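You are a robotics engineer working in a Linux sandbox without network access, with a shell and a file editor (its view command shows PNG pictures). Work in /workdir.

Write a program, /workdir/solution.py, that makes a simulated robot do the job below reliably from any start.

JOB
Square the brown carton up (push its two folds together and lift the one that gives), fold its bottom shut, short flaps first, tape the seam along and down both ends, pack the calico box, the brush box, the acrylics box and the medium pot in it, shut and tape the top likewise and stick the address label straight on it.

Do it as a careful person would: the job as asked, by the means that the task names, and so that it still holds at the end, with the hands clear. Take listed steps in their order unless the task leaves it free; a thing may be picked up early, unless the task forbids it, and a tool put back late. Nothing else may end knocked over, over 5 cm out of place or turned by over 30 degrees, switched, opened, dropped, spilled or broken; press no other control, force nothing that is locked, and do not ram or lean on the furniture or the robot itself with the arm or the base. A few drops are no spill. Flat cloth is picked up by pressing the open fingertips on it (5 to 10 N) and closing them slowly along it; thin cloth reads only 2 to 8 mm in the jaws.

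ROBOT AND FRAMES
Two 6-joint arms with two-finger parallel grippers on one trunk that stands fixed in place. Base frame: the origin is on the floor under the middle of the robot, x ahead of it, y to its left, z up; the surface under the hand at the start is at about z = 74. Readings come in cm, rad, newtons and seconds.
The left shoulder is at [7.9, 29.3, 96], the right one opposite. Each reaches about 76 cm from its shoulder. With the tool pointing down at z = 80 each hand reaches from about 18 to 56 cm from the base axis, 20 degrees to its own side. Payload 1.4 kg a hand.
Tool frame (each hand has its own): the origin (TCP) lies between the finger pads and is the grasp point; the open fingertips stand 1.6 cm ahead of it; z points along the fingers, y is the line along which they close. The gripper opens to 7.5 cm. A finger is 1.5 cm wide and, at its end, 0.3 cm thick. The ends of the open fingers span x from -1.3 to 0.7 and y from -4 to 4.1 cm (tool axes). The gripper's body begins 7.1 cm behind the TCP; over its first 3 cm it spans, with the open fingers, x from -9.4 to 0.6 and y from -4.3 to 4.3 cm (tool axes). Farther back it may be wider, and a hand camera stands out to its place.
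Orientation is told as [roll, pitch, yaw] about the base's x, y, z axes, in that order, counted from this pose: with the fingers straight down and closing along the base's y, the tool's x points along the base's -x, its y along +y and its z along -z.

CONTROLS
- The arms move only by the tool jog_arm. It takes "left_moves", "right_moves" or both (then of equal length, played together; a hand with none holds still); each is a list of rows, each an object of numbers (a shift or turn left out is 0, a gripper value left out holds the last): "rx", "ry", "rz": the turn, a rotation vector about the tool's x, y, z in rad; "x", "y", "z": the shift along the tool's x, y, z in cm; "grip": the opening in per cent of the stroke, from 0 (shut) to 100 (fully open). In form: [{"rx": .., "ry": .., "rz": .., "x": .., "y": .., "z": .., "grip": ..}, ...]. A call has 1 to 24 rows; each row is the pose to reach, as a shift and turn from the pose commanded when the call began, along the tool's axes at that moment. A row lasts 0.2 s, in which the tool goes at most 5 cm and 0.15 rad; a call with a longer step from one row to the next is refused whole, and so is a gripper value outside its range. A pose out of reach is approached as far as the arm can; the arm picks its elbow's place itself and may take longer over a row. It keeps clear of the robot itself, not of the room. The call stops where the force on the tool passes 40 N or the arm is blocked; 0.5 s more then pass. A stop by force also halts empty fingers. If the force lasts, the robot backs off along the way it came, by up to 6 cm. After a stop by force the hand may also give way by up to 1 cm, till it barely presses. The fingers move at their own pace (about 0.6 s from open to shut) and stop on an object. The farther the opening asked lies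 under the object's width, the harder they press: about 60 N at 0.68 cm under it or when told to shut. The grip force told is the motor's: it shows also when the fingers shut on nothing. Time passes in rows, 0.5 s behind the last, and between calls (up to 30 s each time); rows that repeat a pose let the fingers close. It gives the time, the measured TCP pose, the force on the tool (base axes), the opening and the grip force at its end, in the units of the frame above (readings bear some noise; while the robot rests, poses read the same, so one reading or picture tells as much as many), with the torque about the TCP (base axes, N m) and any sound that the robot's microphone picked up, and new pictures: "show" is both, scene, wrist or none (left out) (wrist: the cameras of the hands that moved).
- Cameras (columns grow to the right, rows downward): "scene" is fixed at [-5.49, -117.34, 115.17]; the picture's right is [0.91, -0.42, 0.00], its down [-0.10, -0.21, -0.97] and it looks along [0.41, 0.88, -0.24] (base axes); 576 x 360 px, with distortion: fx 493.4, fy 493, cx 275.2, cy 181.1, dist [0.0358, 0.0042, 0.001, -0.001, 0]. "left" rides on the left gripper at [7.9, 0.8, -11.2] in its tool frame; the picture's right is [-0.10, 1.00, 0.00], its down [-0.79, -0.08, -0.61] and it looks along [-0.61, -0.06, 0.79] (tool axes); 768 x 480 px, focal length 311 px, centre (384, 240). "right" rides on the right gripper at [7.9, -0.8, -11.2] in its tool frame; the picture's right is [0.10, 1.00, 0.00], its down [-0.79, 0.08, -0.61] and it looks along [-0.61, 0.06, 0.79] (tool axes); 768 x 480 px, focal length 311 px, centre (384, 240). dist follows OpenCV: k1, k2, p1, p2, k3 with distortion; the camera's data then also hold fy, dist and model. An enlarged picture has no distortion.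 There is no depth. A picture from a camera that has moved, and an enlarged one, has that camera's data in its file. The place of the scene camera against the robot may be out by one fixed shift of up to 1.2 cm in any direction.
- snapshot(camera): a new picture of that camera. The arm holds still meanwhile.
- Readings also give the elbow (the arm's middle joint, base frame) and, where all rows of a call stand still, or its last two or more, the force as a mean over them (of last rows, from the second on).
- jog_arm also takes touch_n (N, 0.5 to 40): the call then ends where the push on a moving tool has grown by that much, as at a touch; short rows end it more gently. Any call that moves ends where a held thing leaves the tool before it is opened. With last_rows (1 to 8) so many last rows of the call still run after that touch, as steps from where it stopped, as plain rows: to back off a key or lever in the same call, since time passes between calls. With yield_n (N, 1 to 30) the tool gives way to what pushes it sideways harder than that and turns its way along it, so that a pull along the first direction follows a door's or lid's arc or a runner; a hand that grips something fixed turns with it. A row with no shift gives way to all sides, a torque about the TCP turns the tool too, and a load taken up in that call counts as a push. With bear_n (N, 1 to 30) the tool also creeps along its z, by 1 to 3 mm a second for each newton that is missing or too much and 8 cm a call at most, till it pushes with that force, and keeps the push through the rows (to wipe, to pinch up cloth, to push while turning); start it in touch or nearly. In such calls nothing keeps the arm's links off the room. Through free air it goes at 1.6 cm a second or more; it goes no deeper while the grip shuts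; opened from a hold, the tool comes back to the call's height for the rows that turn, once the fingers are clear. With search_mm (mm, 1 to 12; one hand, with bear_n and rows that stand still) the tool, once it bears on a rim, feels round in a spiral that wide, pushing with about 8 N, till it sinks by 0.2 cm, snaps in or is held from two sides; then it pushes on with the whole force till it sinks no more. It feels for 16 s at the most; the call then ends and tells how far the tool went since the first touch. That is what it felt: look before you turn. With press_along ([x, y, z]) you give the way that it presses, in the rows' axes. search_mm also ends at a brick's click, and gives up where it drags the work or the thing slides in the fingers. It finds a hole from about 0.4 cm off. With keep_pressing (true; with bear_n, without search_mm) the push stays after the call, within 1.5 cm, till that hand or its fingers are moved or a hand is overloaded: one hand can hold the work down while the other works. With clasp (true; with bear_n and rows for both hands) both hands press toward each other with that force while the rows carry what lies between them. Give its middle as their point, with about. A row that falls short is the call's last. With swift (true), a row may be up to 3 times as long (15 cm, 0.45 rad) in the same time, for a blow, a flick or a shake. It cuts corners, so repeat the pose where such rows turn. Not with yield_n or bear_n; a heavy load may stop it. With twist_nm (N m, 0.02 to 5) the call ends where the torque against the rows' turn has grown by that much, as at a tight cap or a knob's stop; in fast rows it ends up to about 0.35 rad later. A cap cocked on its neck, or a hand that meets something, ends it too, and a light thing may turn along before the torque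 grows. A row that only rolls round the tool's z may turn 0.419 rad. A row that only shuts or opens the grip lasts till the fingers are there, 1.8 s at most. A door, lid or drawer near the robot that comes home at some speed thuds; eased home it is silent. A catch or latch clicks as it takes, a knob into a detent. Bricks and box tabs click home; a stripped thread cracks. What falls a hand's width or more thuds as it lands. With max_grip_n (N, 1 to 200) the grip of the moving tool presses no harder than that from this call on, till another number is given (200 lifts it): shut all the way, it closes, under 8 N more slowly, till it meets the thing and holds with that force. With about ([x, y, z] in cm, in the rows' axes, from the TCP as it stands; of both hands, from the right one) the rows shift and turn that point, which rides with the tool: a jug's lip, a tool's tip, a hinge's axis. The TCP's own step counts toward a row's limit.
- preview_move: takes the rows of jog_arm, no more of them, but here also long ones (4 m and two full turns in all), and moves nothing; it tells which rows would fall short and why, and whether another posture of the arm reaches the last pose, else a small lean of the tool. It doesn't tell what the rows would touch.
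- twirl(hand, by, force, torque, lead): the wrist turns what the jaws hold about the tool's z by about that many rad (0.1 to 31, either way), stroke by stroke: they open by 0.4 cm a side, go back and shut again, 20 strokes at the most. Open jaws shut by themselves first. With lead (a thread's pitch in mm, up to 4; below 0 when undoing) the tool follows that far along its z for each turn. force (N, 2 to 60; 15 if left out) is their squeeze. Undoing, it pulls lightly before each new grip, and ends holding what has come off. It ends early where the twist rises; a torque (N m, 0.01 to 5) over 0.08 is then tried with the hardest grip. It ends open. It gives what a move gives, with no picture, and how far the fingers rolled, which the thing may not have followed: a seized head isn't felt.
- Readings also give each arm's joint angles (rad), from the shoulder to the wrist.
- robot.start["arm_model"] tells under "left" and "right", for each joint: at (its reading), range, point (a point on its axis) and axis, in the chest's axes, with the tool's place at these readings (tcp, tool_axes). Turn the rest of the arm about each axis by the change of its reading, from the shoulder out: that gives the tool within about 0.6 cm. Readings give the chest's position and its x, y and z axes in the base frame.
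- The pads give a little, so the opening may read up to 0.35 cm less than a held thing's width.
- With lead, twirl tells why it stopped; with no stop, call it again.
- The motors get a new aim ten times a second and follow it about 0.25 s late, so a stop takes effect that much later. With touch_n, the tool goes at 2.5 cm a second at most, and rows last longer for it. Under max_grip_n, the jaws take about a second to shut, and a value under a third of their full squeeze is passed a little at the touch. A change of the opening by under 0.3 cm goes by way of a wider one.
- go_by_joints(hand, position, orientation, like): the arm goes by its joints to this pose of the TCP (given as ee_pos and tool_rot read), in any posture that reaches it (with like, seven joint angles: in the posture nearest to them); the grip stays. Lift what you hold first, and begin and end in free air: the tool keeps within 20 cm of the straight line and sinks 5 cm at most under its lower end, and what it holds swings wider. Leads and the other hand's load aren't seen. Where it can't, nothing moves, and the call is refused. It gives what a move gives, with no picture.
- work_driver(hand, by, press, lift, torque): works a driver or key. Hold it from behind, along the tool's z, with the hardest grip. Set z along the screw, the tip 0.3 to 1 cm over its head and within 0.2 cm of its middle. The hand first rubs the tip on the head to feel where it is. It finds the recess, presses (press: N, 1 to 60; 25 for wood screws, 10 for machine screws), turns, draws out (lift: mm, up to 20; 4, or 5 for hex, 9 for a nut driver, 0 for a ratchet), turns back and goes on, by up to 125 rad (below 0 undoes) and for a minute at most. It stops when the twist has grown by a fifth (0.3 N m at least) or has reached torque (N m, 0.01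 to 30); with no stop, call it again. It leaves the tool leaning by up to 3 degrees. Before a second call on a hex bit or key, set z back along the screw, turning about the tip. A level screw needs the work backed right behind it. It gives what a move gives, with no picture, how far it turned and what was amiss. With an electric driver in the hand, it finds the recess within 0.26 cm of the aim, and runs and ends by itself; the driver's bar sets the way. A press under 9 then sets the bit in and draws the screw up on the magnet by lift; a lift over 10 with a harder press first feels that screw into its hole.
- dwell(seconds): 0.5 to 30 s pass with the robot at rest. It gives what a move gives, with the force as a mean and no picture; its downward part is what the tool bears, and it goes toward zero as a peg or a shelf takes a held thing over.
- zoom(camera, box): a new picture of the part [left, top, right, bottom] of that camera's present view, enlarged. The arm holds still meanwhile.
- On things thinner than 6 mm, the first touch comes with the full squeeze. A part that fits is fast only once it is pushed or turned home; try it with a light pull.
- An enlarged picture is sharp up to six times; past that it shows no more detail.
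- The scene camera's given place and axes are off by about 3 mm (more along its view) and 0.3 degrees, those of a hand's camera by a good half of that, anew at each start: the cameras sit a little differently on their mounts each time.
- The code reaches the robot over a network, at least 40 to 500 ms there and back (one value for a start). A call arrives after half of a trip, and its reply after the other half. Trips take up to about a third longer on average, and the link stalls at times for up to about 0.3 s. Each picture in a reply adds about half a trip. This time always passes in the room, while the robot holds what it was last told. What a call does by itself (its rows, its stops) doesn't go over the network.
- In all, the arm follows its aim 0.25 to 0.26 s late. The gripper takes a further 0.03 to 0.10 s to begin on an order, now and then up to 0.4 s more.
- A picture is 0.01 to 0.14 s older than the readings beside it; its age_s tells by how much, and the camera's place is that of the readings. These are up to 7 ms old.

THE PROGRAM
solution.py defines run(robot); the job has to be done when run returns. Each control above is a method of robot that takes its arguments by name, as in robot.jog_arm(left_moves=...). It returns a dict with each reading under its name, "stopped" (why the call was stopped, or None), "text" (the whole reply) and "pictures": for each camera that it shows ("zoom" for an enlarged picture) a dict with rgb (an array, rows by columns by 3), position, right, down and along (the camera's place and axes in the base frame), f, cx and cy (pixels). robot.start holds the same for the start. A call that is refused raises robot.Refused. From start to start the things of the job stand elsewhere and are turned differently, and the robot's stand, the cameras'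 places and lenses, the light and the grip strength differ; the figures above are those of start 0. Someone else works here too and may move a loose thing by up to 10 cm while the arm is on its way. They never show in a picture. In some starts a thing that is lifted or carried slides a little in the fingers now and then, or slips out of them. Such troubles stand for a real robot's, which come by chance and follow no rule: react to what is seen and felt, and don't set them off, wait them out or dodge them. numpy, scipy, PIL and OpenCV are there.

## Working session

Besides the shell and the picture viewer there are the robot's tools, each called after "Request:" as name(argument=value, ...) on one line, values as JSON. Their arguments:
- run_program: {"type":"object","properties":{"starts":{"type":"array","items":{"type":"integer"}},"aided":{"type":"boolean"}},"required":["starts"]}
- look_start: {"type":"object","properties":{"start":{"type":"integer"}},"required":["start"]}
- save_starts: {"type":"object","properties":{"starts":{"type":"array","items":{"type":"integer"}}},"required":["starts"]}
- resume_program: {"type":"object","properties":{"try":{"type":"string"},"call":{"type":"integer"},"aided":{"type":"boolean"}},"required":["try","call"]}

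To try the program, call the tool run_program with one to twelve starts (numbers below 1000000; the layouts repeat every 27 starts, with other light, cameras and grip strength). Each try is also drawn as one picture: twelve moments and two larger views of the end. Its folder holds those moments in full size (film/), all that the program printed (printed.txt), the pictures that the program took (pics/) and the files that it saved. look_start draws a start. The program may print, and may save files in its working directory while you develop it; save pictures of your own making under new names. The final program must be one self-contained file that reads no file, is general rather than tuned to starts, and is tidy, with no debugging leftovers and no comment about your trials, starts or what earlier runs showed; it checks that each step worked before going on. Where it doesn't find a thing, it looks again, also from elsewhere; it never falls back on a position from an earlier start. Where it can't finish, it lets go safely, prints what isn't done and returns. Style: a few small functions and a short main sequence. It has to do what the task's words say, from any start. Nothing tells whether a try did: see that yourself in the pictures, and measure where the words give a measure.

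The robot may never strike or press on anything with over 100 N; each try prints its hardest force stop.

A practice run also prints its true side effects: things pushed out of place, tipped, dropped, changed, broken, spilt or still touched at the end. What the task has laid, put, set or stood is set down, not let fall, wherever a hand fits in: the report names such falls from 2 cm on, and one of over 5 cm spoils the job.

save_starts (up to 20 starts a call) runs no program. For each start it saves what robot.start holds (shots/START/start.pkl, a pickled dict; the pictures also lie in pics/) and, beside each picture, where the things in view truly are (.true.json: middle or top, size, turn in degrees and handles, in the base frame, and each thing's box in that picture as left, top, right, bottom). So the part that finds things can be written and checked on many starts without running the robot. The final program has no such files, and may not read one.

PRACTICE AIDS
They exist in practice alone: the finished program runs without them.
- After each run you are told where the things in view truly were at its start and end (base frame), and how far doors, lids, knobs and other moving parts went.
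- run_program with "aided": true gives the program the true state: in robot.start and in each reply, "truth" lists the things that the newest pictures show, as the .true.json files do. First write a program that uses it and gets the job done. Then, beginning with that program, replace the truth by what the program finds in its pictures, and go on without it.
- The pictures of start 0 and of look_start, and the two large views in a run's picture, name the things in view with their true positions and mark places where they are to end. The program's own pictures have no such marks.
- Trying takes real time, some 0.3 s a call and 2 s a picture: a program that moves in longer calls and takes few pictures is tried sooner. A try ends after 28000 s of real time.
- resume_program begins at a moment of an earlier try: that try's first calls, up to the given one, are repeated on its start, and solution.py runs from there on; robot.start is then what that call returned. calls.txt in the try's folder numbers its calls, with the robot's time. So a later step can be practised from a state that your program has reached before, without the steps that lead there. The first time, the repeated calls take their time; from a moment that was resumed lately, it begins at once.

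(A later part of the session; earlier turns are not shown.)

View /workdir/tmp/a.png

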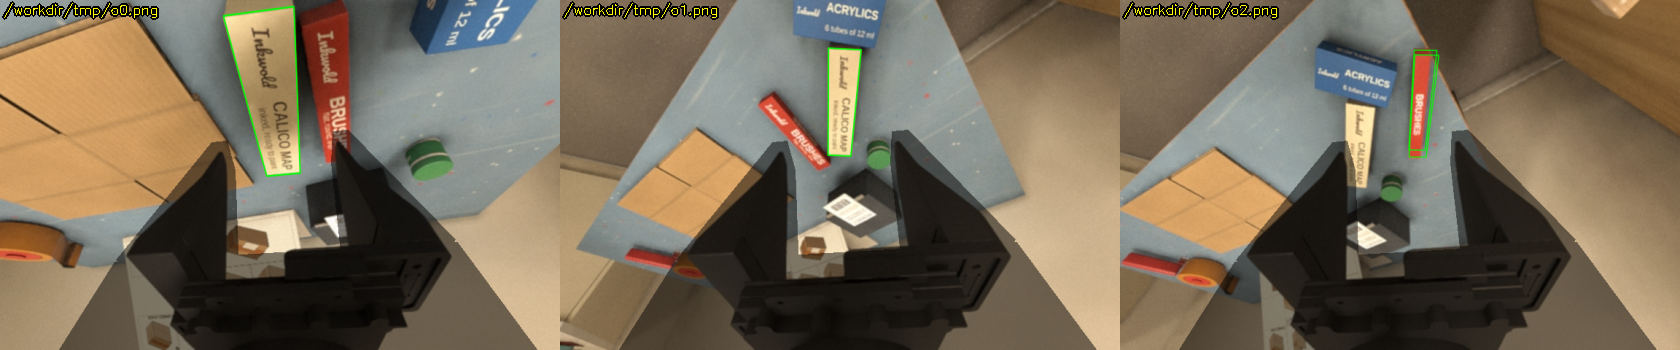

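```bash
cd /workdir && wc -l src/*.py && cat src/a_core.py
```

```text
  398 src/a_core.py
  163 src/b_calib.py
   20 src/c_survey.py
  137 src/d_see.py
  171 src/e_things.py
  155 src/f_bench.py
  159 src/g_square.py
  281 src/h_close.py
  115 src/i_pack.py
   39 src/j_main.py
  130 src/z_dev.py
 1768 total
import contextlib
import itertools
import re

import cv2
import numpy as np
from scipy import sparse
from scipy.optimize import least_squares
from scipy.sparse.csgraph import connected_components
from scipy.spatial.transform import Rotation

HANDS = ('left', 'right')
TABLE = 74.0

# ---------------------------------------------------------------- geometry


def turn(axis, degrees):
    """The pose that turns about x, y or z."""
    i, j = {'x': (1, 2), 'y': (2, 0), 'z': (0, 1)}[axis]
    c, s = np.cos(np.radians(degrees)), np.sin(np.radians(degrees))
    T = np.eye(4)
    T[i, i], T[i, j], T[j, i], T[j, j] = c, -s, s, c
    return T


def shift(x=0.0, y=0.0, z=0.0):
    T = np.eye(4)
    T[:3, 3] = x, y, z
    return T


def pose(position, R):
    T = shift(*position)
    T[:3, :3] = R
    return T


def inv(T):
    return pose(-T[:3, :3].T @ T[:3, 3], T[:3, :3].T)


def apply(T, points):
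    return np.asarray(points, float) @ T[:3, :3].T + T[:3, 3]


def unit(v):
    return np.asarray(v, float) / np.linalg.norm(v, axis=-1, keepdims=True)


def rotvec(R):
    return Rotation.from_matrix(R[:3, :3]).as_rotvec()


def matrix(vector):
    return cv2.Rodrigues(np.asarray(vector, float))[0]


def blend(A, B, s):
    return pose(A[:3, 3] * (1 - s) + B[:3, 3] * s, matrix(s * rotvec(B @ inv(A))) @ A[:3, :3])


def gap(A, B):
    """Distance (cm) and angle (degrees) between two poses."""
    cosine = (np.trace(A[:3, :3].T @ B[:3, :3]) - 1) / 2
    return np.linalg.norm(A[:3, 3] - B[:3, 3]), np.degrees(np.arccos(np.clip(cosine, -1, 1)))


def wrap(degrees, period=360.0):
    return (degrees + period / 2) % period - period / 2


def heading(v):
    return np.degrees(np.arctan2(v[1], v[0]))


def toward(bearing, dip):
    return (turn('z', bearing) @ turn('y', dip))[:3, 0]


def on_table(x, y, bearing):
    return shift(x, y, TABLE) @ turn('z', bearing)


def lattice(*axes):
    return np.stack(np.meshgrid(*axes, indexing='ij'), -1).reshape(-1, len(axes)).astype(float)


# ---------------------------------------------------------------- the arms

LIMITS = np.array([[-2.583, 3.019], [-1.536, 2.059], [0.42, 3.054],
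                   [-1.536, 1.536], [0.035, 3.107], [-2.059, 2.059]])
FRICTION = np.radians([0.4, 1.25, 1.15, 1.05, 0.9, 0.75])   # how far each joint trails its aim
PLAY = np.radians([0.36, 0.1, 0.06, 0.38, 0.36, 0.87])      # how far each link trails its motor
STIFFNESS = np.array([8000, 8000, 8000, 1000, 1000, 1000])  # N cm per rad
TIP = np.array([-0.3, 0.0, 1.6])
EDGE = np.array([0.55, 0.0, 1.6])                           # the end of the fingers' straight edge
DOWN = turn('y', 180)
FREE = np.zeros(3)
UP = np.array([0.0, 0.0, 1.0])
PARK = {'left': [-0.3, -0.5, 1.85, 1.2, 1.57, 0], 'right': [-0.45, -0.35, 1.85, 1.2, 1.57, 0]}


def hull(width):
    """Points on the outside of a hand with its jaws so far open."""
    finger = [[x, width / 2 + y, z] for back, y, z in ((-1, 0.3, 1.6), (-2.9, 0.8, -2), (-6, 1.4, -4.5), (-9.4, 2.1, -7))
              for x in (back, back / 2, 0.6)]
    return np.r_[finger, np.multiply(finger, [1, -1, 1]), lattice((-9.4, -4.4, 0.6), (-4.4, 0, 4.4), (-7.1, -10)),
                 lattice((5, 9.6), (-1.9, 1.9), (-10.4, -12.9)), lattice((-8, -1), (-3.5, 3.5), (-14, -19))]


class Unfinished(Exception):
    """A step of the job has not worked."""


def require(condition, trouble):
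    if not condition:
        raise Unfinished(trouble)


class Arm:
    """One arm's kinematics and what is known of its state."""

    def __init__(self, hand, start):
        self.hand, self.side = hand, 1 if hand == 'right' else -1
        self.base = np.array([6.0, -30.0 * self.side, 96.0])
        self.offset, self.drift = np.zeros(6), np.zeros(3)
        self.hold(None)
        self.read(start)
        self.sent, self.astray = self.motors, False
        self.relax()
        view = start['pictures'][hand]
        axes = Rotation.from_matrix(np.array([view['right'], view['down'], view['along']]).T)
        self.camera = inv(self.fk(self.motors)) @ pose(view['position'], axes.as_matrix())
        self.grey = np.median(view['rgb'][380:450, 250:500], axis=(0, 1))   # the gripper's own colour

    def read(self, reply):
        self.motors = np.delete(reply[self.hand + '_joint angles'], 2)
        self.width = reply[self.hand + '_gripper_width']
        self.force = np.array(reply[self.hand + '_wrist_force'])

    def hold(self, thing, grasp=None):
        self.load, self.grasp, self.tip = thing, grasp, TIP

    def check_load(self):
        thing = self.load
        if thing and abs(self.width - thing.size[1] + 0.1) > 0.6:
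            self.hold(None)
            thing.lost = True
            raise Unfinished(f'the {thing.name} is not in the fingers')

    def relax(self):
        """Aim at where the arm is."""
        self.aim, self.goal = self.motors, self.joints
        self.lead, self.bias, self.give = np.zeros((3, 6))
        self.push = np.zeros(3)

    def row(self, aim, width):
        step = inv(self.fk(self.sent)) @ self.fk(aim)
        row = dict(zip(('x', 'y', 'z', 'rx', 'ry', 'rz'), map(float, np.r_[step[:3, 3], rotvec(step)])))
        return row if width is None else dict(row, grip=float(np.clip(width / 0.075, 0, 100)))

    @property
    def joints(self):
        """The true joint angles: the motors', their zero errors and the gears' play."""
        return self.motors + self.offset + PLAY * np.tanh((self.motors - self.sent) / 0.01)

    @property
    def pose(self):
        return self.fk(self.joints)

    def chain(self, q):
        """The tool's pose, and a point on and the direction of each joint's axis."""
        d, s = np.degrees(q), self.side
        links = [shift(*self.base + self.drift) @ turn('z', s * d[0]), shift(2) @ turn('y', d[1]),
                 shift(z=26.4) @ turn('y', d[2]), shift(-6, 0, 24.5) @ turn('y', d[3]),
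                 shift(z=7.4) @ turn('x', s * (d[4] - 90)), turn('z', s * d[5])]
        frames = np.array(list(itertools.accumulate(links, np.matmul)))
        axes = frames[range(6), :3, [2, 1, 1, 1, 0, 2]] * np.array([s, 1, 1, 1, s, s])[:, None]
        return frames[5] @ shift(4.4, 0, 16.63), frames[:, :3, 3], axes

    def fk(self, q):
        return self.chain(q)[0]

    def ik(self, T):
        """Joint angles for a pose, and the room (rad) left to the nearest limit."""
        wrist = apply(T, [-4.4, 0, -16.63]) - self.base - self.drift
        yaw = np.arctan2(wrist[1], wrist[0])
        R = (turn('z', -np.degrees(yaw)) @ T)[:3, :3]
        pitch = np.arctan2(R[0, 2], R[2, 2]) % (2 * np.pi)
        bend = -np.arcsin(np.clip(R[1, 2], -1, 1))
        roll = np.arctan2(R[1, 0], R[1, 1])
        r = np.hypot(*wrist[:2]) - 2 - 7.4 * np.sin(pitch)
        z = wrist[2] - 7.4 * np.cos(pitch)
        upper, fore, crook = 26.4, np.hypot(24.5, 6), np.arctan2(6, 24.5)
        cosine = (r * r + z * z - upper ** 2 - fore ** 2) / (2 * upper * fore)
        elbow = np.arccos(np.clip(cosine, -1, 1))
        lift = np.arctan2(r, z) - np.arctan2(fore * np.sin(elbow), upper + fore * np.cos(elbow))
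        q = np.array([self.side * yaw, lift, elbow + crook, pitch - lift - elbow - crook,
                      np.pi / 2 + self.side * bend, self.side * roll])
        motors = q - self.offset
        room = min(np.min(motors - LIMITS[:, 0]), np.min(LIMITS[:, 1] - motors))
        return q, room - 3 * max(cosine - 1, 0)

    def outline(self, T, width):
        """Points on the outside of the hand and its wrist motor at a pose."""
        _, points, axes = self.chain(self.ik(T)[0])
        return np.r_[apply(T, hull(width)), points[4] - 6.5 * self.side * axes[4] + lattice(*[(-3, 0, 3)] * 3)]

    def vantage(self, target, distance, slope=85, bearing=None):
        """The posture in which the camera sees a point from a distance, as near to that slope as it can."""
        facing = shift(*target) @ turn('z', heading(target - self.base) if bearing is None else bearing)
        sight = self.camera @ turn('x', 15) @ turn('z', -90) @ shift(z=distance)
        options = [(*self.ik(facing @ turn('y', 90 + dip) @ turn('z', roll) @ inv(sight)), abs(dip - slope))
                   for dip in range(20, 95, 5) for roll in (0, 45, -45, 90, -90)]
        return max(options, key=lambda option: 300 * min(option[1], 0.08) - option[2])[0]

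    def within_reach(self, T, room=0.05):
        """A pose, turned outward about the tip as far as the reach demands."""
        tip = apply(T, self.tip)
        axis = unit(np.cross(T[:3, 2], tip - self.base))
        leans = [0] if self.ik(T)[1] > room else np.arange(0, 0.9, 0.025)
        options = {lean: pose(tip, matrix(lean * axis)) @ shift(*-tip) @ T for lean in leans}
        return options[max(leans, key=lambda lean: min(self.ik(options[lean])[1], room) - 0.5 * lean)]

    def posture(self, end):
        """The joint angles nearest to a pose, or to other joint angles, within the limits."""
        return np.clip(self.ik(self.within_reach(end))[0] if np.ndim(end) == 2 else end, *LIMITS.T + self.offset)

    def route(self, end, over):
        """Postures that take the hand up to a height over the table, across and down to an end."""
        def raised(q, share=1.0):
            rise = TABLE + over - apply(self.fk(q), hull(self.width))[:, 2].min()
            return self.posture(shift(z=share * rise) @ self.fk(q)) if share * rise > 0 else q
        end, shares = self.posture(end), (0, 0.2, 0.4, 0.7)
        return np.array([raised(self.goal, s) for s in shares] + [raised(q) for q in np.linspace(self.goal, end, 7)]
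                        + [raised(end, s) for s in shares[::-1]])

    def stages(self, way):
        """The (pose, push) pairs of a way, from the present goal on."""
        stages = [(self.fk(self.goal), self.push)]
        for stage in way if isinstance(way, list) else [way]:
            T, push = stage if isinstance(stage, tuple) else (stage, stages[-1][1])
            stages.append((T, np.array(push, float)))
        return stages

    def aim_for(self, q, push):
        """The motors' aim that takes the joints on to q against their friction."""
        self.push = push
        most, give = FRICTION + PLAY, self.strain(q)
        self.lead = np.clip(self.lead + 4 * (q - self.goal) + give - self.give, -most, most)
        self.goal, self.give = q, give
        aim = q - self.offset + self.lead + self.bias + give
        return np.clip(aim, LIMITS[:, 0] + 0.01, LIMITS[:, 1] - 0.01)

    def strain(self, q):
        """How far the soft joints give under the load and under the push that the tip is to exert."""
        T, points, axes = self.chain(q)
        torques = np.cross(axes, apply(T, self.tip) - points) @ self.push
        if self.load:
            middle = apply(T @ inv(self.grasp), self.load.solids[-1].mean(0))
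            torques += np.cross(axes, middle - points)[:, 2] * self.load.weight
        return torques / STIFFNESS

    def felt(self):
        """The push that the tip exerts, told by how far the joints are off their aims."""
        T, points, axes = self.chain(self.joints)
        give = np.cross(axes, apply(T, self.tip) - points) / STIFFNESS[:, None]
        extra = self.sent - self.motors - self.strain(self.joints) - self.lead * FRICTION / (FRICTION + PLAY)
        return self.push + np.linalg.lstsq(give / FRICTION[:, None], extra / FRICTION, rcond=None)[0]


class Rig:
    """Moves the hands along paths of true poses and takes pictures."""

    def __init__(self, robot):
        self.robot = robot
        self.arms = {hand: Arm(hand, robot.start) for hand in HANDS}
        self.left, self.right = self.arms['left'], self.arms['right']
        self.reply = robot.start

    def free_arms(self):
        return [arm for arm in self.arms.values() if not (arm.load or arm.push.any())]

    def play(self, aims, grips=None, **options):
        """Run rows of motor aims, with jaw widths spread over them."""
        count = max(map(len, aims.values()))
        rows = [{hand: [aims[hand][i] if hand in aims else arm.aim, None] for hand, arm in self.arms.items()}
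                for i in range(count)]
        for hand, widths in (grips or {}).items():
            widths = np.atleast_1d(widths)
            for row, s in zip(rows, np.linspace(0, 1, count)):
                row[hand][1] = np.interp(s, np.linspace(0, 1, len(widths)), widths)
        for hand, arm in self.arms.items():
            arm.aim = rows[-1][hand][0]
        interruptions = 0
        while rows:
            rows = self.subdivide(rows)
            hands = [hand for hand, arm in self.arms.items() if hand in aims or np.any(arm.sent != arm.aim)]
            stopped = self.send(rows[:24], hands, **options)
            done = re.search(r'row (\d+)', stopped)
            rows = rows[min(int(done[1]) if done else 24, len(rows)) - ('left the tool' in stopped):]
            interruptions += bool(stopped)
            require(interruptions < 8 and re.search('^$|left the tool|out of reach', stopped), stopped)

    def send(self, rows, hands, **options):
        """Run rows in one call; tells what cut them short, if anything did."""
        moves = {hand + '_moves': [self.arms[hand].row(*row[hand]) for row in rows] for hand in hands}
        self.reply = self.robot.jog_arm(**moves, **options)
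        stopped, short = self.reply['stopped'], re.findall('out of reach.*', self.reply['text'])
        for hand, arm in self.arms.items():
            arm.read(self.reply)
            arm.sent = arm.motors if stopped else rows[-1][hand][0]
            arm.astray = not stopped and (arm.astray or short and hand in hands)
            if arm.astray:
                self.anchor(arm)
        for arm in self.arms.values():
            arm.check_load()
        return stopped or ' '.join(short)

    def anchor(self, arm):
        """Rows that fall short leave the commanded pose unknown: make it the measured one."""
        arm.sent = arm.motors + arm.give + arm.lead / 2
        position, orientation, like = (self.reply[arm.hand + key] for key in ('_ee_pos', '_tool_rot', '_joint angles'))
        with contextlib.suppress(self.robot.Refused):
            self.robot.go_by_joints(hand=arm.hand, position=position, orientation=orientation, like=like)
            arm.sent, arm.astray = arm.motors, False

    def subdivide(self, rows):
        """Split rows that are longer than the controller allows."""
        short, last = [], {hand: arm.sent for hand, arm in self.arms.items()}
        for row in rows:
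            gaps = [gap(arm.fk(last[hand]), arm.fk(row[hand][0])) for hand, arm in self.arms.items()]
            n = int(np.max(np.array(gaps) / [4.6, 7.9])) + 1
            short += [{hand: [q + (last[hand] - q) * i / n, width] for hand, (q, width) in row.items()}
                      for i in reversed(range(n))]
            last = {hand: row[hand][0] for hand in row}
        return short

    def run_joints(self, paths, grips=None, hold=1, **options):
        aims = {hand: [self.arms[hand].aim_for(*step) for step in path] for hand, path in paths.items()}
        self.play({hand: a + a[-1:] * hold for hand, a in aims.items()}, grips, **options)

    def move(self, left=None, right=None, speed=15.0, **options):
        """Straight moves through a stage or a list of stages; two lists run in step.

        A stage is a pose, or a pose and the push that the tip is to exert there."""
        ways = {hand: self.arms[hand].stages(way) for hand, way in zip(HANDS, (left, right)) if way is not None}
        paths = {hand: [] for hand in ways}
        for k in range(1, max(map(len, ways.values()))):
            legs = {hand: way[k - 1] + way[k] for hand, way in ways.items()}
            sizes = np.array([(*gap(A, B), np.linalg.norm(b - a)) for A, a, B, b in legs.values()])
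            n = int(np.max(sizes / [0.2 * speed, min(7.0, 0.8 * speed), 2.1])) + 1
            for (hand, (A, a, B, b)), s in itertools.product(legs.items(), np.arange(1, n + 1) / n):
                paths[hand].append((self.arms[hand].posture(blend(A, B, s)), a + s * (b - a)))
        self.run_joints(paths, **options)

    def swing(self, left=None, right=None, over=0.0, **options):
        """Moves by the joints to poses or joint angles, keeping so high over the table on the way."""
        routes = {hand: self.arms[hand].route(end, over) for hand, end in zip(HANDS, (left, right)) if end is not None}
        gone = {hand: np.r_[0, np.abs(np.diff(route, axis=0)).max(1).cumsum()] for hand, route in routes.items()}
        shares = np.sin(np.linspace(0, np.pi / 2, int(max(g[-1] for g in gone.values()) / 0.2) + 3)[1:]) ** 2
        paths = {hand: np.transpose([np.interp(shares * gone[hand][-1], gone[hand], joint) for joint in route.T])
                 for hand, route in routes.items()}
        for hand in paths:
            self.arms[hand].bias = np.zeros(6)
        self.run_joints({hand: [(q, FREE) for q in path] for hand, path in paths.items()}, **options)

    def settle(self, *hands, within=0.2, tries=3):
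        """Correct what friction and load leave between the hands and their goals."""
        for _ in range(tries):
            aims = {}
            for hand in hands:
                arm = self.arms[hand]
                distance, angle = gap(arm.pose, arm.fk(arm.goal))
                if distance > within or angle > 6 * within:
                    miss = arm.goal - arm.joints
                    miss[(np.abs(miss) < 0.002) | (np.abs(arm.aim[:, None] - LIMITS).min(1) < 0.011)] = 0
                    arm.lead = np.where(miss == 0, arm.lead, np.sign(miss) * (FRICTION + PLAY))
                    arm.bias = arm.bias + 0.8 * miss
                    aims[hand] = [arm.aim_for(arm.goal, arm.push)] * 2
            if not aims:
                return
            self.play(aims)

    def grip(self, force=200, **widths):
        self.play({hand: [self.arms[hand].aim] * 2 for hand in widths}, widths, max_grip_n=force)

    def look(self, camera):
        picture = self.robot.snapshot(camera=camera)['pictures'][camera]
        return View(picture, self.arms.get(camera))


def hand_at(point, along, camera_side, own=TIP):
    """The tool pose with its own point at a point, the fingers along one way and the camera on another side."""
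    z = unit(along)
    y = unit(np.cross(z, camera_side))
    return pose(point, np.c_[np.cross(y, z), y, z]) @ shift(*-np.asarray(own))
```

```bash
cd /workdir && cat exp/fr.py && cat exp/common.py && cat go mk show dryall && cat tools/sub.py
```

```text
def experiment(rig,S):
    rng=np.random.default_rng(1); D=[]
    f=Rig.send
    def send(r,rows,hands,**k):
        b={h:(a.sent.copy(),a.motors.copy()) for h,a in r.arms.items()}; o=f(r,rows,hands,**k)
        D.append((G['kind'],{h:(*b[h],a.sent.copy(),a.motors.copy(),a.goal.copy(),a.lead.copy()) for h,a in r.arms.items()})); return o
    Rig.send=send
    P=lambda a:hand_at([41,-a.side*22,88]+rng.uniform(-3.5,3.5,3),[.25,0,-1]+rng.uniform(-.06,.06,3),[-1,rng.uniform(-.1,.1),0])
    G['kind']='swing'; rig.swing(*map(P,rig.arms.values()),hold=3)
    for i in range(10):
        G['kind']='move'; rig.move(*map(P,rig.arms.values()),speed=(7,15)[i%2],hold=1+i%2)
        G['kind']='settle'; rig.settle(*HANDS,tries=2)
    pickle.dump(D,open('fr.pkl','wb'))
def TR(k): return G['rec'].truth[k]
def flat_frame():
    # origin: on the table under the front wall's middle; x away from the robot, y to the left
    t=TR('front bottom flap'); c=np.array(TR('brown carton')['centre']); p=np.array(TR('back wall')['pivot'])
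    y=unit((c-p)*[1,1,0]); return pose([c[0],c[1],74],np.c_[np.cross(y,[0,0,1]),y,[0,0,1]])
def tipF(arm,F,own=TIP): return apply(inv(F)@arm.pose,own).round(2).tolist()
def cam_at(arm,eye,target):
    best=None
    for a in range(0,360,20):
        z=unit(np.subtract(target,eye)); x=unit(np.cross(z,[np.cos(np.radians(a)),np.sin(np.radians(a)),0]))
        T=pose(eye,np.c_[x,np.cross(z,x),z])@turn('x',-24)@inv(arm.camera); q,room=arm.ik(T)
        low=apply(T,[[0,4,1.6],[0,-4,1.6],[-9.4,5,-7],[-9.4,-5,-7]])
        if low[:,2].min()<82: room-=5
        if best is None or room>best[0]: best=room,T
    print('room',best[0]); return best[1]
def zoomw(tag,arm,at,s=112):
    v=View(G['start']['pictures'][arm.hand],arm); u=v.project(at); u=np.clip(u,[s,s/1.6],[768-s,480-s/1.6])
    p=G['rec'].zoom(camera=arm.hand,box=[float(b) for b in (u[0]-s,u[1]-s/1.6,u[0]+s,u[1]+s/1.6)])['pictures']['zoom']; keep(tag,View(p,arm))
def spit(c,psi): return shift(*c)@turn('z',psi)@turn('y',90)   # z along the axis, x down
def truthK(end='bottom'):
    T=G['rec'].truth; R=G['rec']
    p={k:np.array(T[f'{k} {end} flap']['pivot']) for k in('left','right','front','back')}; stale=[k for k in p if f'{k} {end} flap' not in R.fresh]
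    if stale: print('stale',stale)
    c=(p['left']+p['right'])/2; h=wrap(heading(p['right']-p['left'])+45,180)-45; print('C',c,round(h)); return shift(*c[:2],74)@turn('z',h)
dirn=lambda h,p:(turn('z',h)@turn('y',p))[:3,0]
def onflap(a,r,o): s,c=np.sin(np.radians(a)),np.cos(np.radians(a)); return -r*s+o*c, r*c+o*s
ROLLER=np.array([14.15,-5.05,2.75])
def gunC(x,z,th,y=0): return shift(x,y,z)@turn('y',-th)@pose([0,0,0],np.array([[0,0,-1],[1,0,0],[0,-1,0]]).T)@shift(*-ROLLER)
def gun_truth(): t=TR('red tape gun'); return shift(*t['centre'][:2],74)@turn('z',t['yaw'])
def others():
    R=G['rec']
    for k in R.fresh:
        if 'tape' in k: print('   ',k,{a:b for a,b in R.truth[k].items() if a not in('name','box')})
def roller(C,held):
    R=G['rig'].right; T=inv(C)@R.pose@held; p=apply(T,ROLLER); x=T[:3,0]; z=T[:3,2]
    return f'roller {p} th {np.degrees(np.arctan2(x[0],-x[2])):.0f} axis yaw {np.degrees(np.arcsin(z[0])):.0f} tilt {np.degrees(np.arcsin(z[2])):.0f} felt {R.felt()@C[:3,:3]}'
def inhand(th,h='right'):
    R=G['rec']
    if th.name not in R.fresh: return '?'
    t=R.truth[th.name]; return _v(apply(inv(G['rig'].arms[h].pose),t['centre']))+f" tilt {t['tilt']}"
def rest_of_close(bench):
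    take_gun(bench); run_tape(bench); put_down(bench, bench.rig.right, bench.gun.values); require(taped(bench), 'tape')
def steps(rig,S,upto='end'):
    names=['cal','room','square','bottom','over','pack','top','label','back','end']; F=[None,*JOB.values(),put_gun_back,lambda b:b.travel(**PARK)]
    at=G.get('from')
    if at is None: S['bench']=Bench(rig); checkpoint('cal'); at='cal'
    b=S['bench']
    if at in('fold1','fold3'):
        i=names.index({'fold1':'bottom','fold3':'top'}[at]); todo=[rest_of_close]; F[i]=lambda b,f=F[i]:(todo.pop() if todo else f)(b)
    at={'stand1':'square','fold1':'square','stand3':'pack','fold3':'pack'}.get(at,at)
    for i in range(names.index(at)+1,names.index(upto)+1):
        if not persevere(b,F[i]): return print('GAVE UP',names[i])
        checkpoint(names[i])
#!/bin/bash
# usage: ./go upto [checkpoint [nodry]]
cd /workdir; echo "def experiment(rig,S): steps(rig,S,'$1')" > exp/go.py; shift; ./mk exp/go.py "$@"
#!/bin/bash
# usage: ./mk exp/file.py [checkpoint.pkl]
cd /workdir
{ echo "import os; os.environ['OPENBLAS_NUM_THREADS']='1'"; cat $(ls src/[a-y]_*.py) src/z_dev.py exp/common.py $1; if [ -n "$2" ]; then echo "RESUME='/workdir/$2'"; else echo "RESUME=None"; fi; } > solution.py
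python3 -m py_compile solution.py; date +%T
[ -n "$2" ] && [ -z "$3" ] && python3 tools/dry.py
true
#!/bin/bash
# usage: ./show [cols] [width] [glob]  : montage of the last run's views + its log
cd /workdir; n=$(ls -d runs/* | tail -1 | cut -d_ -f1); date +%T
for d in ${n}_*; do echo "## $d"; cat $d/out.txt; done
python3 -c "import cv2,numpy;cv2.imwrite('tmp/a.png',numpy.zeros((20,20),'uint8'))"; f=$(ls ${n}_*/v/${3:-*}.jpg 2>/dev/null); [ -n "$f" ] && python3 tools/mont.py tmp/a.png ${1:-3} ${2:-512} $f
#!/bin/bash
# ./dryall starts... : dry runs, two at a time, worst value per kind of message
cd /workdir; mkdir -p tmp/d; rm -f tmp/d/*
printf '%s\n' "$@" | xargs -P2 -I{} sh -c 'python3 tools/dry.py {} > tmp/d/{}.txt 2>&1'
python3 - <<'P'
import glob,re,collections
D=collections.defaultdict(dict)
for f in sorted(glob.glob('/workdir/tmp/d/*.txt'),key=lambda f:int(f.split('/')[-1][:-4])):
    s=f.split('/')[-1][:-4]
    for l in open(f):
        l=l.strip()
        if l.startswith(('##','style','end ')): continue
        m=re.match(r'lean (\w+):\d+ (\w+) ([\d.]+)cm (\d+)deg',l)
        if m: k=f'lean {m[1]} {m[2]}'; D[k][s]=min(D[k].get(s,(0,'')),(-int(m[4]),'' if m[3]=='0.0' else m[3]+'cm')); continue
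        m=re.match(r'([\w>]+) \d+ (.*)',l)
        if not m or l.startswith('at'): print(s,l); continue
        for p in m[2].split('; '):
            w=p.split()
            if w[0]=='limit': k,v=f'{m[1]} limit {w[1]} {w[2]}',(-float(w[3]),'')
            else: k,v=f"{m[1].replace('>travel>swing','>T').replace('persevere>','')} {w[0]}",(float(w[1]),w[2])
            D[k][s]=min(D[k].get(s,(9,'')),v)
for k,d in D.items():
    o=sorted(d.items(),key=lambda t:t[1]); print(k,f'n={len(d)}:',', '.join(f'{s}: {v[0]} {v[1]}' for s,v in o[:3]))
P
def sub(p,*pairs):
    p='/workdir/'+p; s=open(p).read()
    for a,b in zip(pairs[::2],pairs[1::2]):
        if isinstance(a,tuple): i=s.index(a[0]); j=s.index(a[1],i) if a[1] else len(s); s=s[:i]+b+s[j:]; continue
        assert s.count(a)==1,(p,a,s.count(a)); s=s.replace(a,b)
    open(p,'w').write(s)
```

```bash
cd /workdir && cat src/b_calib.py src/c_survey.py src/d_see.py
```

```text
# ---------------------------------------------------------------- pictures and calibration

def paint(image, points, value):
    cv2.fillConvexPoly(image, cv2.convexHull(points.round().astype(np.int32)), value)


class View:
    """A picture with the place of its camera."""

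    def __init__(self, picture, arm=None):
        self.rgb, self.arm = picture['rgb'], arm
        self.K = np.array([[picture['f'], 0, picture['cx'] - 0.5],
                           [0, picture.get('fy', picture['f']), picture['cy'] - 0.5], [0, 0, 1]])
        self.free = np.full(self.rgb.shape[:2], 255, np.uint8)
        if arm is None:
            self.T = pose(picture['position'], np.array([picture['right'], picture['down'], picture['along']]).T)
            if 'dist' in picture:
                self.rgb = cv2.undistort(self.rgb, self.K, np.array(picture['dist'], float))
        else:
            self.motors, self.grey = arm.joints - arm.offset, arm.grey
            self.T = arm.pose @ arm.camera
            self.mask_gripper(arm)

    def mask_gripper(self, arm):
        half = arm.width / 2
        finger = np.array([[x, half + y, z] for xs, ys, z in (((-1.5, 0.9), (-0.3, 0.7), 2.0),
                                                            ((-9.4, 1.0), (-0.3, 2.2), -6.5))
                           for x in xs for y in ys])
        body = [[x, y, z] for x in (-9.4, 1.0) for y in (-max(half + 2.2, 4.4), max(half + 2.2, 4.4))
                for z in (-6.6, -12)]
        for part in (finger, finger * [1, -1, 1], body):
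            paint(self.free, self.project(apply(arm.pose, part)), 0)

    def project(self, points):
        p = apply(inv(self.T), points) @ self.K.T
        return p[..., :2] / np.maximum(p[..., 2:], 0.5)

    def rays(self, pixels):
        pixels = np.asarray(pixels, float)
        ones = np.ones(pixels.shape[:-1] + (1,))
        return np.concatenate([pixels, ones], -1) @ np.linalg.inv(self.K).T @ self.T[:3, :3].T

    def cast(self, points, z):
        """The x and y at which the lines of sight through points meet a level."""
        rays = points - self.T[:3, 3]
        return self.T[:2, 3] + rays[:, :2] * (z - self.T[2, 3]) / np.minimum(rays[:, 2:], -5)

    def flatten(self, frame, size, scale):
        """The picture as it lies in a frame's xy plane (columns x, rows y), and where it is valid."""
        H = self.K @ (inv(self.T) @ frame)[:3, [0, 1, 3]] / [scale, scale, 1]
        shape = int(size[0] * scale), int(size[1] * scale)
        flat = cv2.warpPerspective(self.rgb, H, shape, flags=cv2.WARP_INVERSE_MAP | cv2.INTER_LINEAR)
        valid = cv2.warpPerspective(self.free, H, shape, flags=cv2.WARP_INVERSE_MAP | cv2.INTER_NEAREST)
        rows, columns = np.ogrid[:shape[1], :shape[0]]
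        valid[H[2, 0] * columns + H[2, 1] * rows + H[2, 2] < 1] = 0
        return flat, valid


def landmarks(view):
    """SIFT features of a picture, found in its view from above."""
    frame, scale = shift(10, -70, TABLE + 1.5), 8.0
    flat, valid = view.flatten(frame, (80, 115), scale)
    keys, codes = cv2.SIFT_create(1200, contrastThreshold=0.015).detectAndCompute(
        flat[:, :, 1], cv2.erode(valid, np.ones((9, 9))))
    keep = [i for i, key in enumerate(keys) if key.size < 13]
    places = apply(frame, np.reshape([(*keys[i].pt, 0) for i in keep], (-1, 3)) / scale)
    return dict(places=places, pixels=view.project(places), codes=codes[keep] if keep else np.zeros((0, 128)),
                angles=np.array([keys[i].angle for i in keep]))


def match(a, b, K):
    """Index pairs of the features that two pictures share."""
    none = np.zeros((0, 2), int)
    if min(len(a['codes']), len(b['codes'])) < 15:
        return none
    d = (a['codes'] ** 2).sum(1)[:, None] + (b['codes'] ** 2).sum(1) - 2 * a['codes'] @ b['codes'].T
    d[np.abs(wrap(a['angles'][:, None] - b['angles'])) > 30] = 1e9
    for axis in (0, 1):
        d[np.abs(a['places'][:, axis, None] - b['places'][:, axis]) > 14] = 1e9
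    i, j = np.arange(len(d)), d.argmin(1)
    good = (d[i, j] < 0.6 * np.partition(d, 1, axis=1)[:, 1]) & (d[i, j] < 260 ** 2) & (d.argmin(0)[j] == i)
    i, j = i[good], j[good]
    if len(i) < 12:
        return none
    fits = cv2.findEssentialMat(a['pixels'][i], b['pixels'][j], K, cv2.RANSAC, 0.999, 1.0)[1]
    return none if fits is None or np.count_nonzero(fits) < 10 else np.c_[i, j][fits.ravel() > 0]


def tracks(views):
    """Features seen in three pictures or more: rough places, and (picture, feature, pixel) sightings."""
    marks = [landmarks(view) for view in views]
    first = np.cumsum([0] + [len(m['pixels']) for m in marks])
    links = np.concatenate([match(marks[a], marks[b], views[a].K) + first[[a, b]]
                            for a, b in itertools.combinations(range(len(views)), 2)])
    graph = sparse.coo_matrix((np.ones(len(links)), links.T), shape=(first[-1],) * 2)
    label = connected_components(graph, directed=False)[1]
    owner = np.repeat(np.arange(len(views)), np.diff(first))
    pixels, places = (np.concatenate([m[key] for m in marks]) for key in ('pixels', 'places'))
    groups = [np.flatnonzero(label == k) for k in np.flatnonzero(np.bincount(label) >= 3)]
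    groups = [g for g in groups if len(set(owner[g])) == len(g)]
    if len(groups) < 30:
        raise Unfinished('the cameras show too little to calibrate the arms')
    seen = np.concatenate(groups)
    feature = np.repeat(np.arange(len(groups)), [len(g) for g in groups])
    return np.array([places[g].mean(0) for g in groups]), owner[seen], feature, pixels[seen]


def error_prior(views):
    """Inverse covariance of each picture's six joint errors and three shifts.

    One arm's pictures share their zero errors, and these leave the fingertips within millimetres."""
    zero = np.diag(np.r_[np.radians([0.6, 0.5, 0.6, 2.3, 2.3, 2.5]), 0.17, 0.17, 0.2] ** 2)
    scatter = np.diag(np.r_[np.radians([0.17, 0.17, 0.17, 0.3, 0.3, 0.45]), 0.05, 0.05, 0.05] ** 2)
    covariance = np.kron(np.eye(len(views)), scatter)
    for arm in {view.arm for view in views}:
        T, points, axes = arm.chain(np.array([0.1, 0.5, 1.58, 1.08, 1.65, 0.4]))
        tie = np.eye(9)
        tie[6:, :6] = -np.cross(axes, T[:3, 3] - points).T
        own = [float(view.arm is arm) for view in views]
        covariance += np.kron(np.outer(own, own), tie @ zero @ tie.T)
    return np.linalg.inv(covariance)


def calibrate(views):
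    """Bundle adjustment for the arms' zero errors; it also corrects the pictures' places."""
    X, picture, feature, pixels = tracks(views)
    K, prior, errors = views[0].K, error_prior(views), np.zeros((len(views), 9))
    for step in range(30):
        chains = [v.arm.chain(v.motors + e[:6]) for v, e in zip(views, errors)]
        for view, chain, error in zip(views, chains, errors):
            view.T = shift(*error[6:]) @ chain[0] @ view.arm.camera
        T = np.array([v.T for v in views])[picture]
        points, axes = (np.array([c[k] for c in chains])[picture] for k in (1, 2))
        p = np.einsum('nji,nj->ni', T[:, :3, :3], X[feature] - T[:, :3, 3])
        miss = p[:, :2] / p[:, 2:] * K[0, 0] + K[:2, 2] - pixels
        weight = 1.5 / np.sqrt(1 + (miss ** 2).sum(1) / max(0.7, 40 * 0.75 ** step) ** 2)
        lens = np.concatenate([np.broadcast_to(np.eye(2), (len(p), 2, 2)), -p[:, :2, None] / p[:, 2:, None]], 2)
        JX = lens * (K[0, 0] * weight / p[:, 2])[:, None, None] @ T[:, :3, :3].transpose(0, 2, 1)
        Jq = np.concatenate([-JX @ np.cross(axes, X[feature][:, None] - points).transpose(0, 2, 1), -JX], 2)
        change, moved = schur_step(Jq, JX, miss * weight[:, None], picture, feature, prior, errors)
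        errors, X = errors + change, X + np.clip(moved, -4, 4)
    for arm in {view.arm for view in views}:
        mean = np.mean([e for v, e in zip(views, errors) if v.arm is arm], axis=0)
        arm.offset, arm.drift, arm.goal = mean[:6], mean[6:], arm.goal + mean[:6]


def schur_step(Jq, JX, miss, picture, feature, prior, errors):
    """One Gauss-Newton step for the pictures' errors and the features' places."""
    (n, k), m = errors.shape, feature.max() + 1
    U, V, W = np.zeros((n, k, n, k)), np.tile(np.eye(3) * 1e-3, (m, 1, 1)), np.zeros((m, n, k, 3))
    gq, gX = np.zeros((n, k)), np.zeros((m, 3))
    np.add.at(U, (picture, slice(None), picture), Jq.transpose(0, 2, 1) @ Jq)
    np.add.at(V, feature, JX.transpose(0, 2, 1) @ JX)
    np.add.at(W, (feature, picture), Jq.transpose(0, 2, 1) @ JX)
    np.add.at(gq, picture, np.einsum('nij,ni->nj', Jq, miss))
    np.add.at(gX, feature, np.einsum('nij,ni->nj', JX, miss))
    W, V = W.reshape(m, k * n, 3), np.linalg.inv(V)
    WV = W @ V
    S = U.reshape(k * n, k * n) + prior - np.tensordot(WV, W, ([0, 2], [0, 2]))
    change = -np.linalg.solve(S, gq.ravel() + prior @ errors.ravel() - np.einsum('mij,mj->i', WV, gX))
    return change.reshape(n, k), -np.einsum('mij,mj->mi', V, gX + change @ W)


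SURVEY = {'left': [[0.21, -0.39, 2.58, 0.19, 1.08, 0.49], [-0.14, -0.49, 2.1, 1.19, 0.86, 0.14],
                   [0.91, -0.3, 1.88, 1.25, 2.25, 0.07], [1.14, -0.61, 2.64, 0.71, 2.29, -0.9],
                   [0.48, 0.34, 1.12, 1.43, 1.8, -1.06]],
          'right': [[0.4, 0.45, 1.16, 1.39, 1.44, 0.19], [0.94, -0.56, 2.48, 0.68, 2.34, 0.11],
                    [-0.09, -1.0, 2.5, 1.01, 1.18, -1.67], [-0.35, -0.1, 2.27, 1.23, 0.59, -1.22],
                    [-0.27, 0.26, 1.86, 1.34, 1.0, -0.25]]}
OVERVIEW = {'left': [[40, 22, TABLE], [45, 4, TABLE]], 'right': [[50, -24, TABLE], [60, -52, TABLE]]}


def survey(rig):
    """Look at the table from several postures and calibrate the arms on these pictures."""
    views = [View(rig.robot.start['pictures'][hand], rig.arms[hand]) for hand in HANDS]
    postures = [SURVEY[hand] + [rig.arms[hand].vantage(point, 42) for point in OVERVIEW[hand]] for hand in HANDS]
    for left, right in zip(*postures):
        rig.swing(left, right, hold=4)
        views += [rig.look(hand) for hand in HANDS]
    calibrate(views)
    return views


# ---------------------------------------------------------------- finding shapes in pictures

TINTS = {'table': (-0.19, 0.18, 0.8), 'card': (0.15, -0.27, 0.7), 'tape': (0.36, -0.55, 0.6),
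         'cream': (-0.04, -0.07, 1.15), 'red': (0.75, -0.1, 0.55), 'blue': (-0.52, 0.48, 0.4),
         'green': (-0.55, -0.3, 0.4), 'white': (-0.1, 0.12, 1.35), 'black': (-0.07, 0.09, 0.15),
         'grey': (0.01, -0.01, 0.15)}   # log red and blue over green, and log brightness, against the gripper


def tint(rgb):
    return np.log(rgb + 4.0) @ np.array([[1, 0, 1 / 3], [-1, -1, 1 / 3], [0, 1, 1 / 3]])


def likeness(view, rgb, names):
    """How likely it is that pixels of a view have one of the named colours."""
    weights = np.array([1, 1, 0.25]) / 0.07
    known = np.array(list(TINTS.values())) * weights
    odds = (tint(rgb) - tint(view.grey)) * weights @ known.T - (known ** 2).sum(1) / 2
    odds = np.exp(odds - odds.max(-1, keepdims=True))
    return odds @ np.isin(list(TINTS), names) / odds.sum(-1)


def chart(views, names, frame, size, scale):
    """For each cell of a plane: in how many views it has a named colour, and in how many it is seen."""
    votes, seen = np.zeros((2, int(size[1] * scale), int(size[0] * scale)), np.float32)
    for view in views:
        flat, valid = view.flatten(frame, size, scale)
        votes[valid > 0] += likeness(view, flat[valid > 0], names)
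        seen += valid > 0
    return votes, seen


def prism(outline, low, high):
    return np.array([[x, y, z] for z in (low, high) for x, y in outline], float)


def block(xs, ys, zs):
    return prism([(xs[0], ys[0]), (xs[1], ys[0]), (xs[1], ys[1]), (xs[0], ys[1])], *zs)


def drum(x, y, radius, zs):
    return prism([(x, y) + radius * toward(a, 0)[:2] for a in range(0, 360, 20)], *zs)


def spot(views, names, slices, middle, reach, bearings):
    """The x, y and bearing at which slices (level, parts that the last view casts on it) best match a colour."""
    scale, last = 2, views[-1]
    shadows = [[[last.cast(apply(on_table(*middle[:2], bearing), part), TABLE + z) - middle[:2] for part in parts]
                for z, parts in slices] for bearing in bearings]
    half = int(max(np.abs(part).max() for shadow in shadows for parts in shadow for part in parts)) + 3
    corner, size = np.subtract(middle[:2], reach + half), [2 * (reach + half)] * 2
    charts = [chart(views, names, shift(*corner, TABLE + z), size, scale) for z, _ in slices]
    charts = [(votes - 0.4 * seen) / (seen + 0.5) for votes, seen in charts]
    found = []
    for bearing, shadow in zip(bearings, shadows):
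        score = 0
        for evidence, parts in zip(charts, shadow):
            inside = np.zeros([2 * half * scale + 1] * 2, np.float32)
            for part in parts:
                paint(inside, (part + half) * scale, 1)
            rim = cv2.dilate(inside, cv2.getStructuringElement(cv2.MORPH_ELLIPSE, (7, 7))) - inside
            score = score + cv2.matchTemplate(evidence, inside / inside.sum() - rim / rim.sum(), cv2.TM_CCORR)
        _, best, _, cell = cv2.minMaxLoc(score)
        found.append((best, *corner + half + np.array(cell) / scale, bearing))
    return max(found)[1:]


def first_hit(solids, eye, rays):
    """How far along each ray it meets the first of some prisms."""
    nearest = np.full(len(rays), np.inf)
    for solid in solids:
        low, high = np.split(solid, 2)
        up = high[:1] - low[:1]
        normals = unit(np.r_[np.cross(np.roll(low, -1, 0) - low, up), up, -up])
        slopes = rays @ normals.T + 1e-12
        meets = (((np.r_[low, high[:1], low[:1]] - eye) * normals).sum(1) - 0.02) / slopes
        enter, leave = np.where(slopes < 0, meets, 0).max(1), np.where(slopes > 0, meets, np.inf).min(1)
        nearest = np.where(enter < leave, np.minimum(nearest, enter), nearest)
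    return nearest


def edge_marks(solids, spacing):
    """Marks along the edges of prisms, as weights of their corners, and the like for the edges' directions."""
    corners, marks, along, first = np.concatenate(solids), [], [], 0
    pick = np.eye(len(corners))
    for n in (len(solid) // 2 for solid in solids):
        for i in range(n):
            for a, b in first + np.array([(i, (i + 1) % n), (n + i, n + (i + 1) % n), (i, n + i)][:2 + (n == 4)]):
                count = round(np.linalg.norm(corners[a] - corners[b]) / spacing)
                marks += [pick[a] + (pick[b] - pick[a]) * (k + 0.5) / count for k in range(count)]
                along += [pick[b] - pick[a]] * count
        first += 2 * n
    return np.array(marks), np.array(along)


def edges_near(view, names, solids, points, along, span):
    """Which edge marks a view sees, their normals, which lie on the outline, and edge strength across them."""
    eye, pixels = view.T[:3, 3], view.project(points)
    normals = unit(view.project(points + 0.01 * along) - pixels + 1e-9)[:, ::-1] * [1, -1]
    ahead, behind = (np.isfinite(first_hit(solids, eye, view.rays(pixels + s * normals))) for s in (1.5, -1.5))
    normals[ahead] *= -1
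    grid = (pixels[:, None] + normals[:, None] * np.arange(-span - 3, span + 4)[:, None]).astype(np.float32)
    rgb = cv2.remap(view.rgb, grid, None, cv2.INTER_LINEAR).astype(float)
    free = cv2.remap(view.free, grid, None, cv2.INTER_NEAREST) > 0
    seen = (first_hit(solids, eye, points - eye) > 1) & free[:, span] & free[:, span + 6]
    like, outline = likeness(view, rgb, names), ahead != behind
    step = np.linalg.norm(rgb[:, 4:-2] - rgb[:, 2:-4], axis=2) * free[:, 6:] * free[:, :-6]
    peak = cv2.dilate(step, np.ones((1, 5)))
    sides = like[:, :-6] * np.where(outline[:, None], 1 - 0.8 * like[:, 6:], 0.5 * like[:, 6:])
    return seen, normals, outline, sides * (step / (peak + 1e-6)) ** 4 * np.tanh((peak / 20) ** 2)


def fit(views, names, shape, guess, spread, blur=1.0):
    """The parameters at which a shape's edges lie on those in the views, and the share of its outline that does."""
    values = np.array(guess, float)
    marks, along = edge_marks(shape(values), 0.5 if len(shape(values)) < 3 else 1.0)
    for width in np.geomspace(blur, 0.2, 9):
        solids = shape(values)
        corners = np.concatenate(solids)
        points = marks @ corners
        nudged = np.array([marks @ np.concatenate(shape(values + 0.01 * e)) for e in np.diag(spread)])
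        normal, pull, support = np.eye(len(values)), (guess - values) / spread, []
        for view in views:
            scale = view.K[0, 0] / np.maximum(apply(inv(view.T), points)[:, 2:], 8)
            span = int(min(2.2 * width * np.median(scale), 40)) + 3
            seen, normals, outline, strength = edges_near(view, names, solids, points, along @ corners, span)
            offsets = np.arange(-span, span + 1) / scale
            odds = strength * np.exp(-offsets ** 2 / (2 * (width ** 2 + scale ** -2))) * seen[:, None]
            trust = odds.sum(1) / (odds.sum(1) + 0.4)
            miss = (odds * offsets).sum(1) / (odds.sum(1) + 1e-9)
            J = ((view.project(nudged) - view.project(points)) * normals).sum(2).T / scale / 0.01
            normal += J.T * trust @ J / (1.5 * width) ** 2
            pull += J.T * trust @ miss / (1.5 * width) ** 2
            support += list(trust[seen & outline] > 0.4)
        values += 1.3 * np.linalg.solve(normal, pull) * spread
    return values, sum(support) / (len(support) + 8)
```

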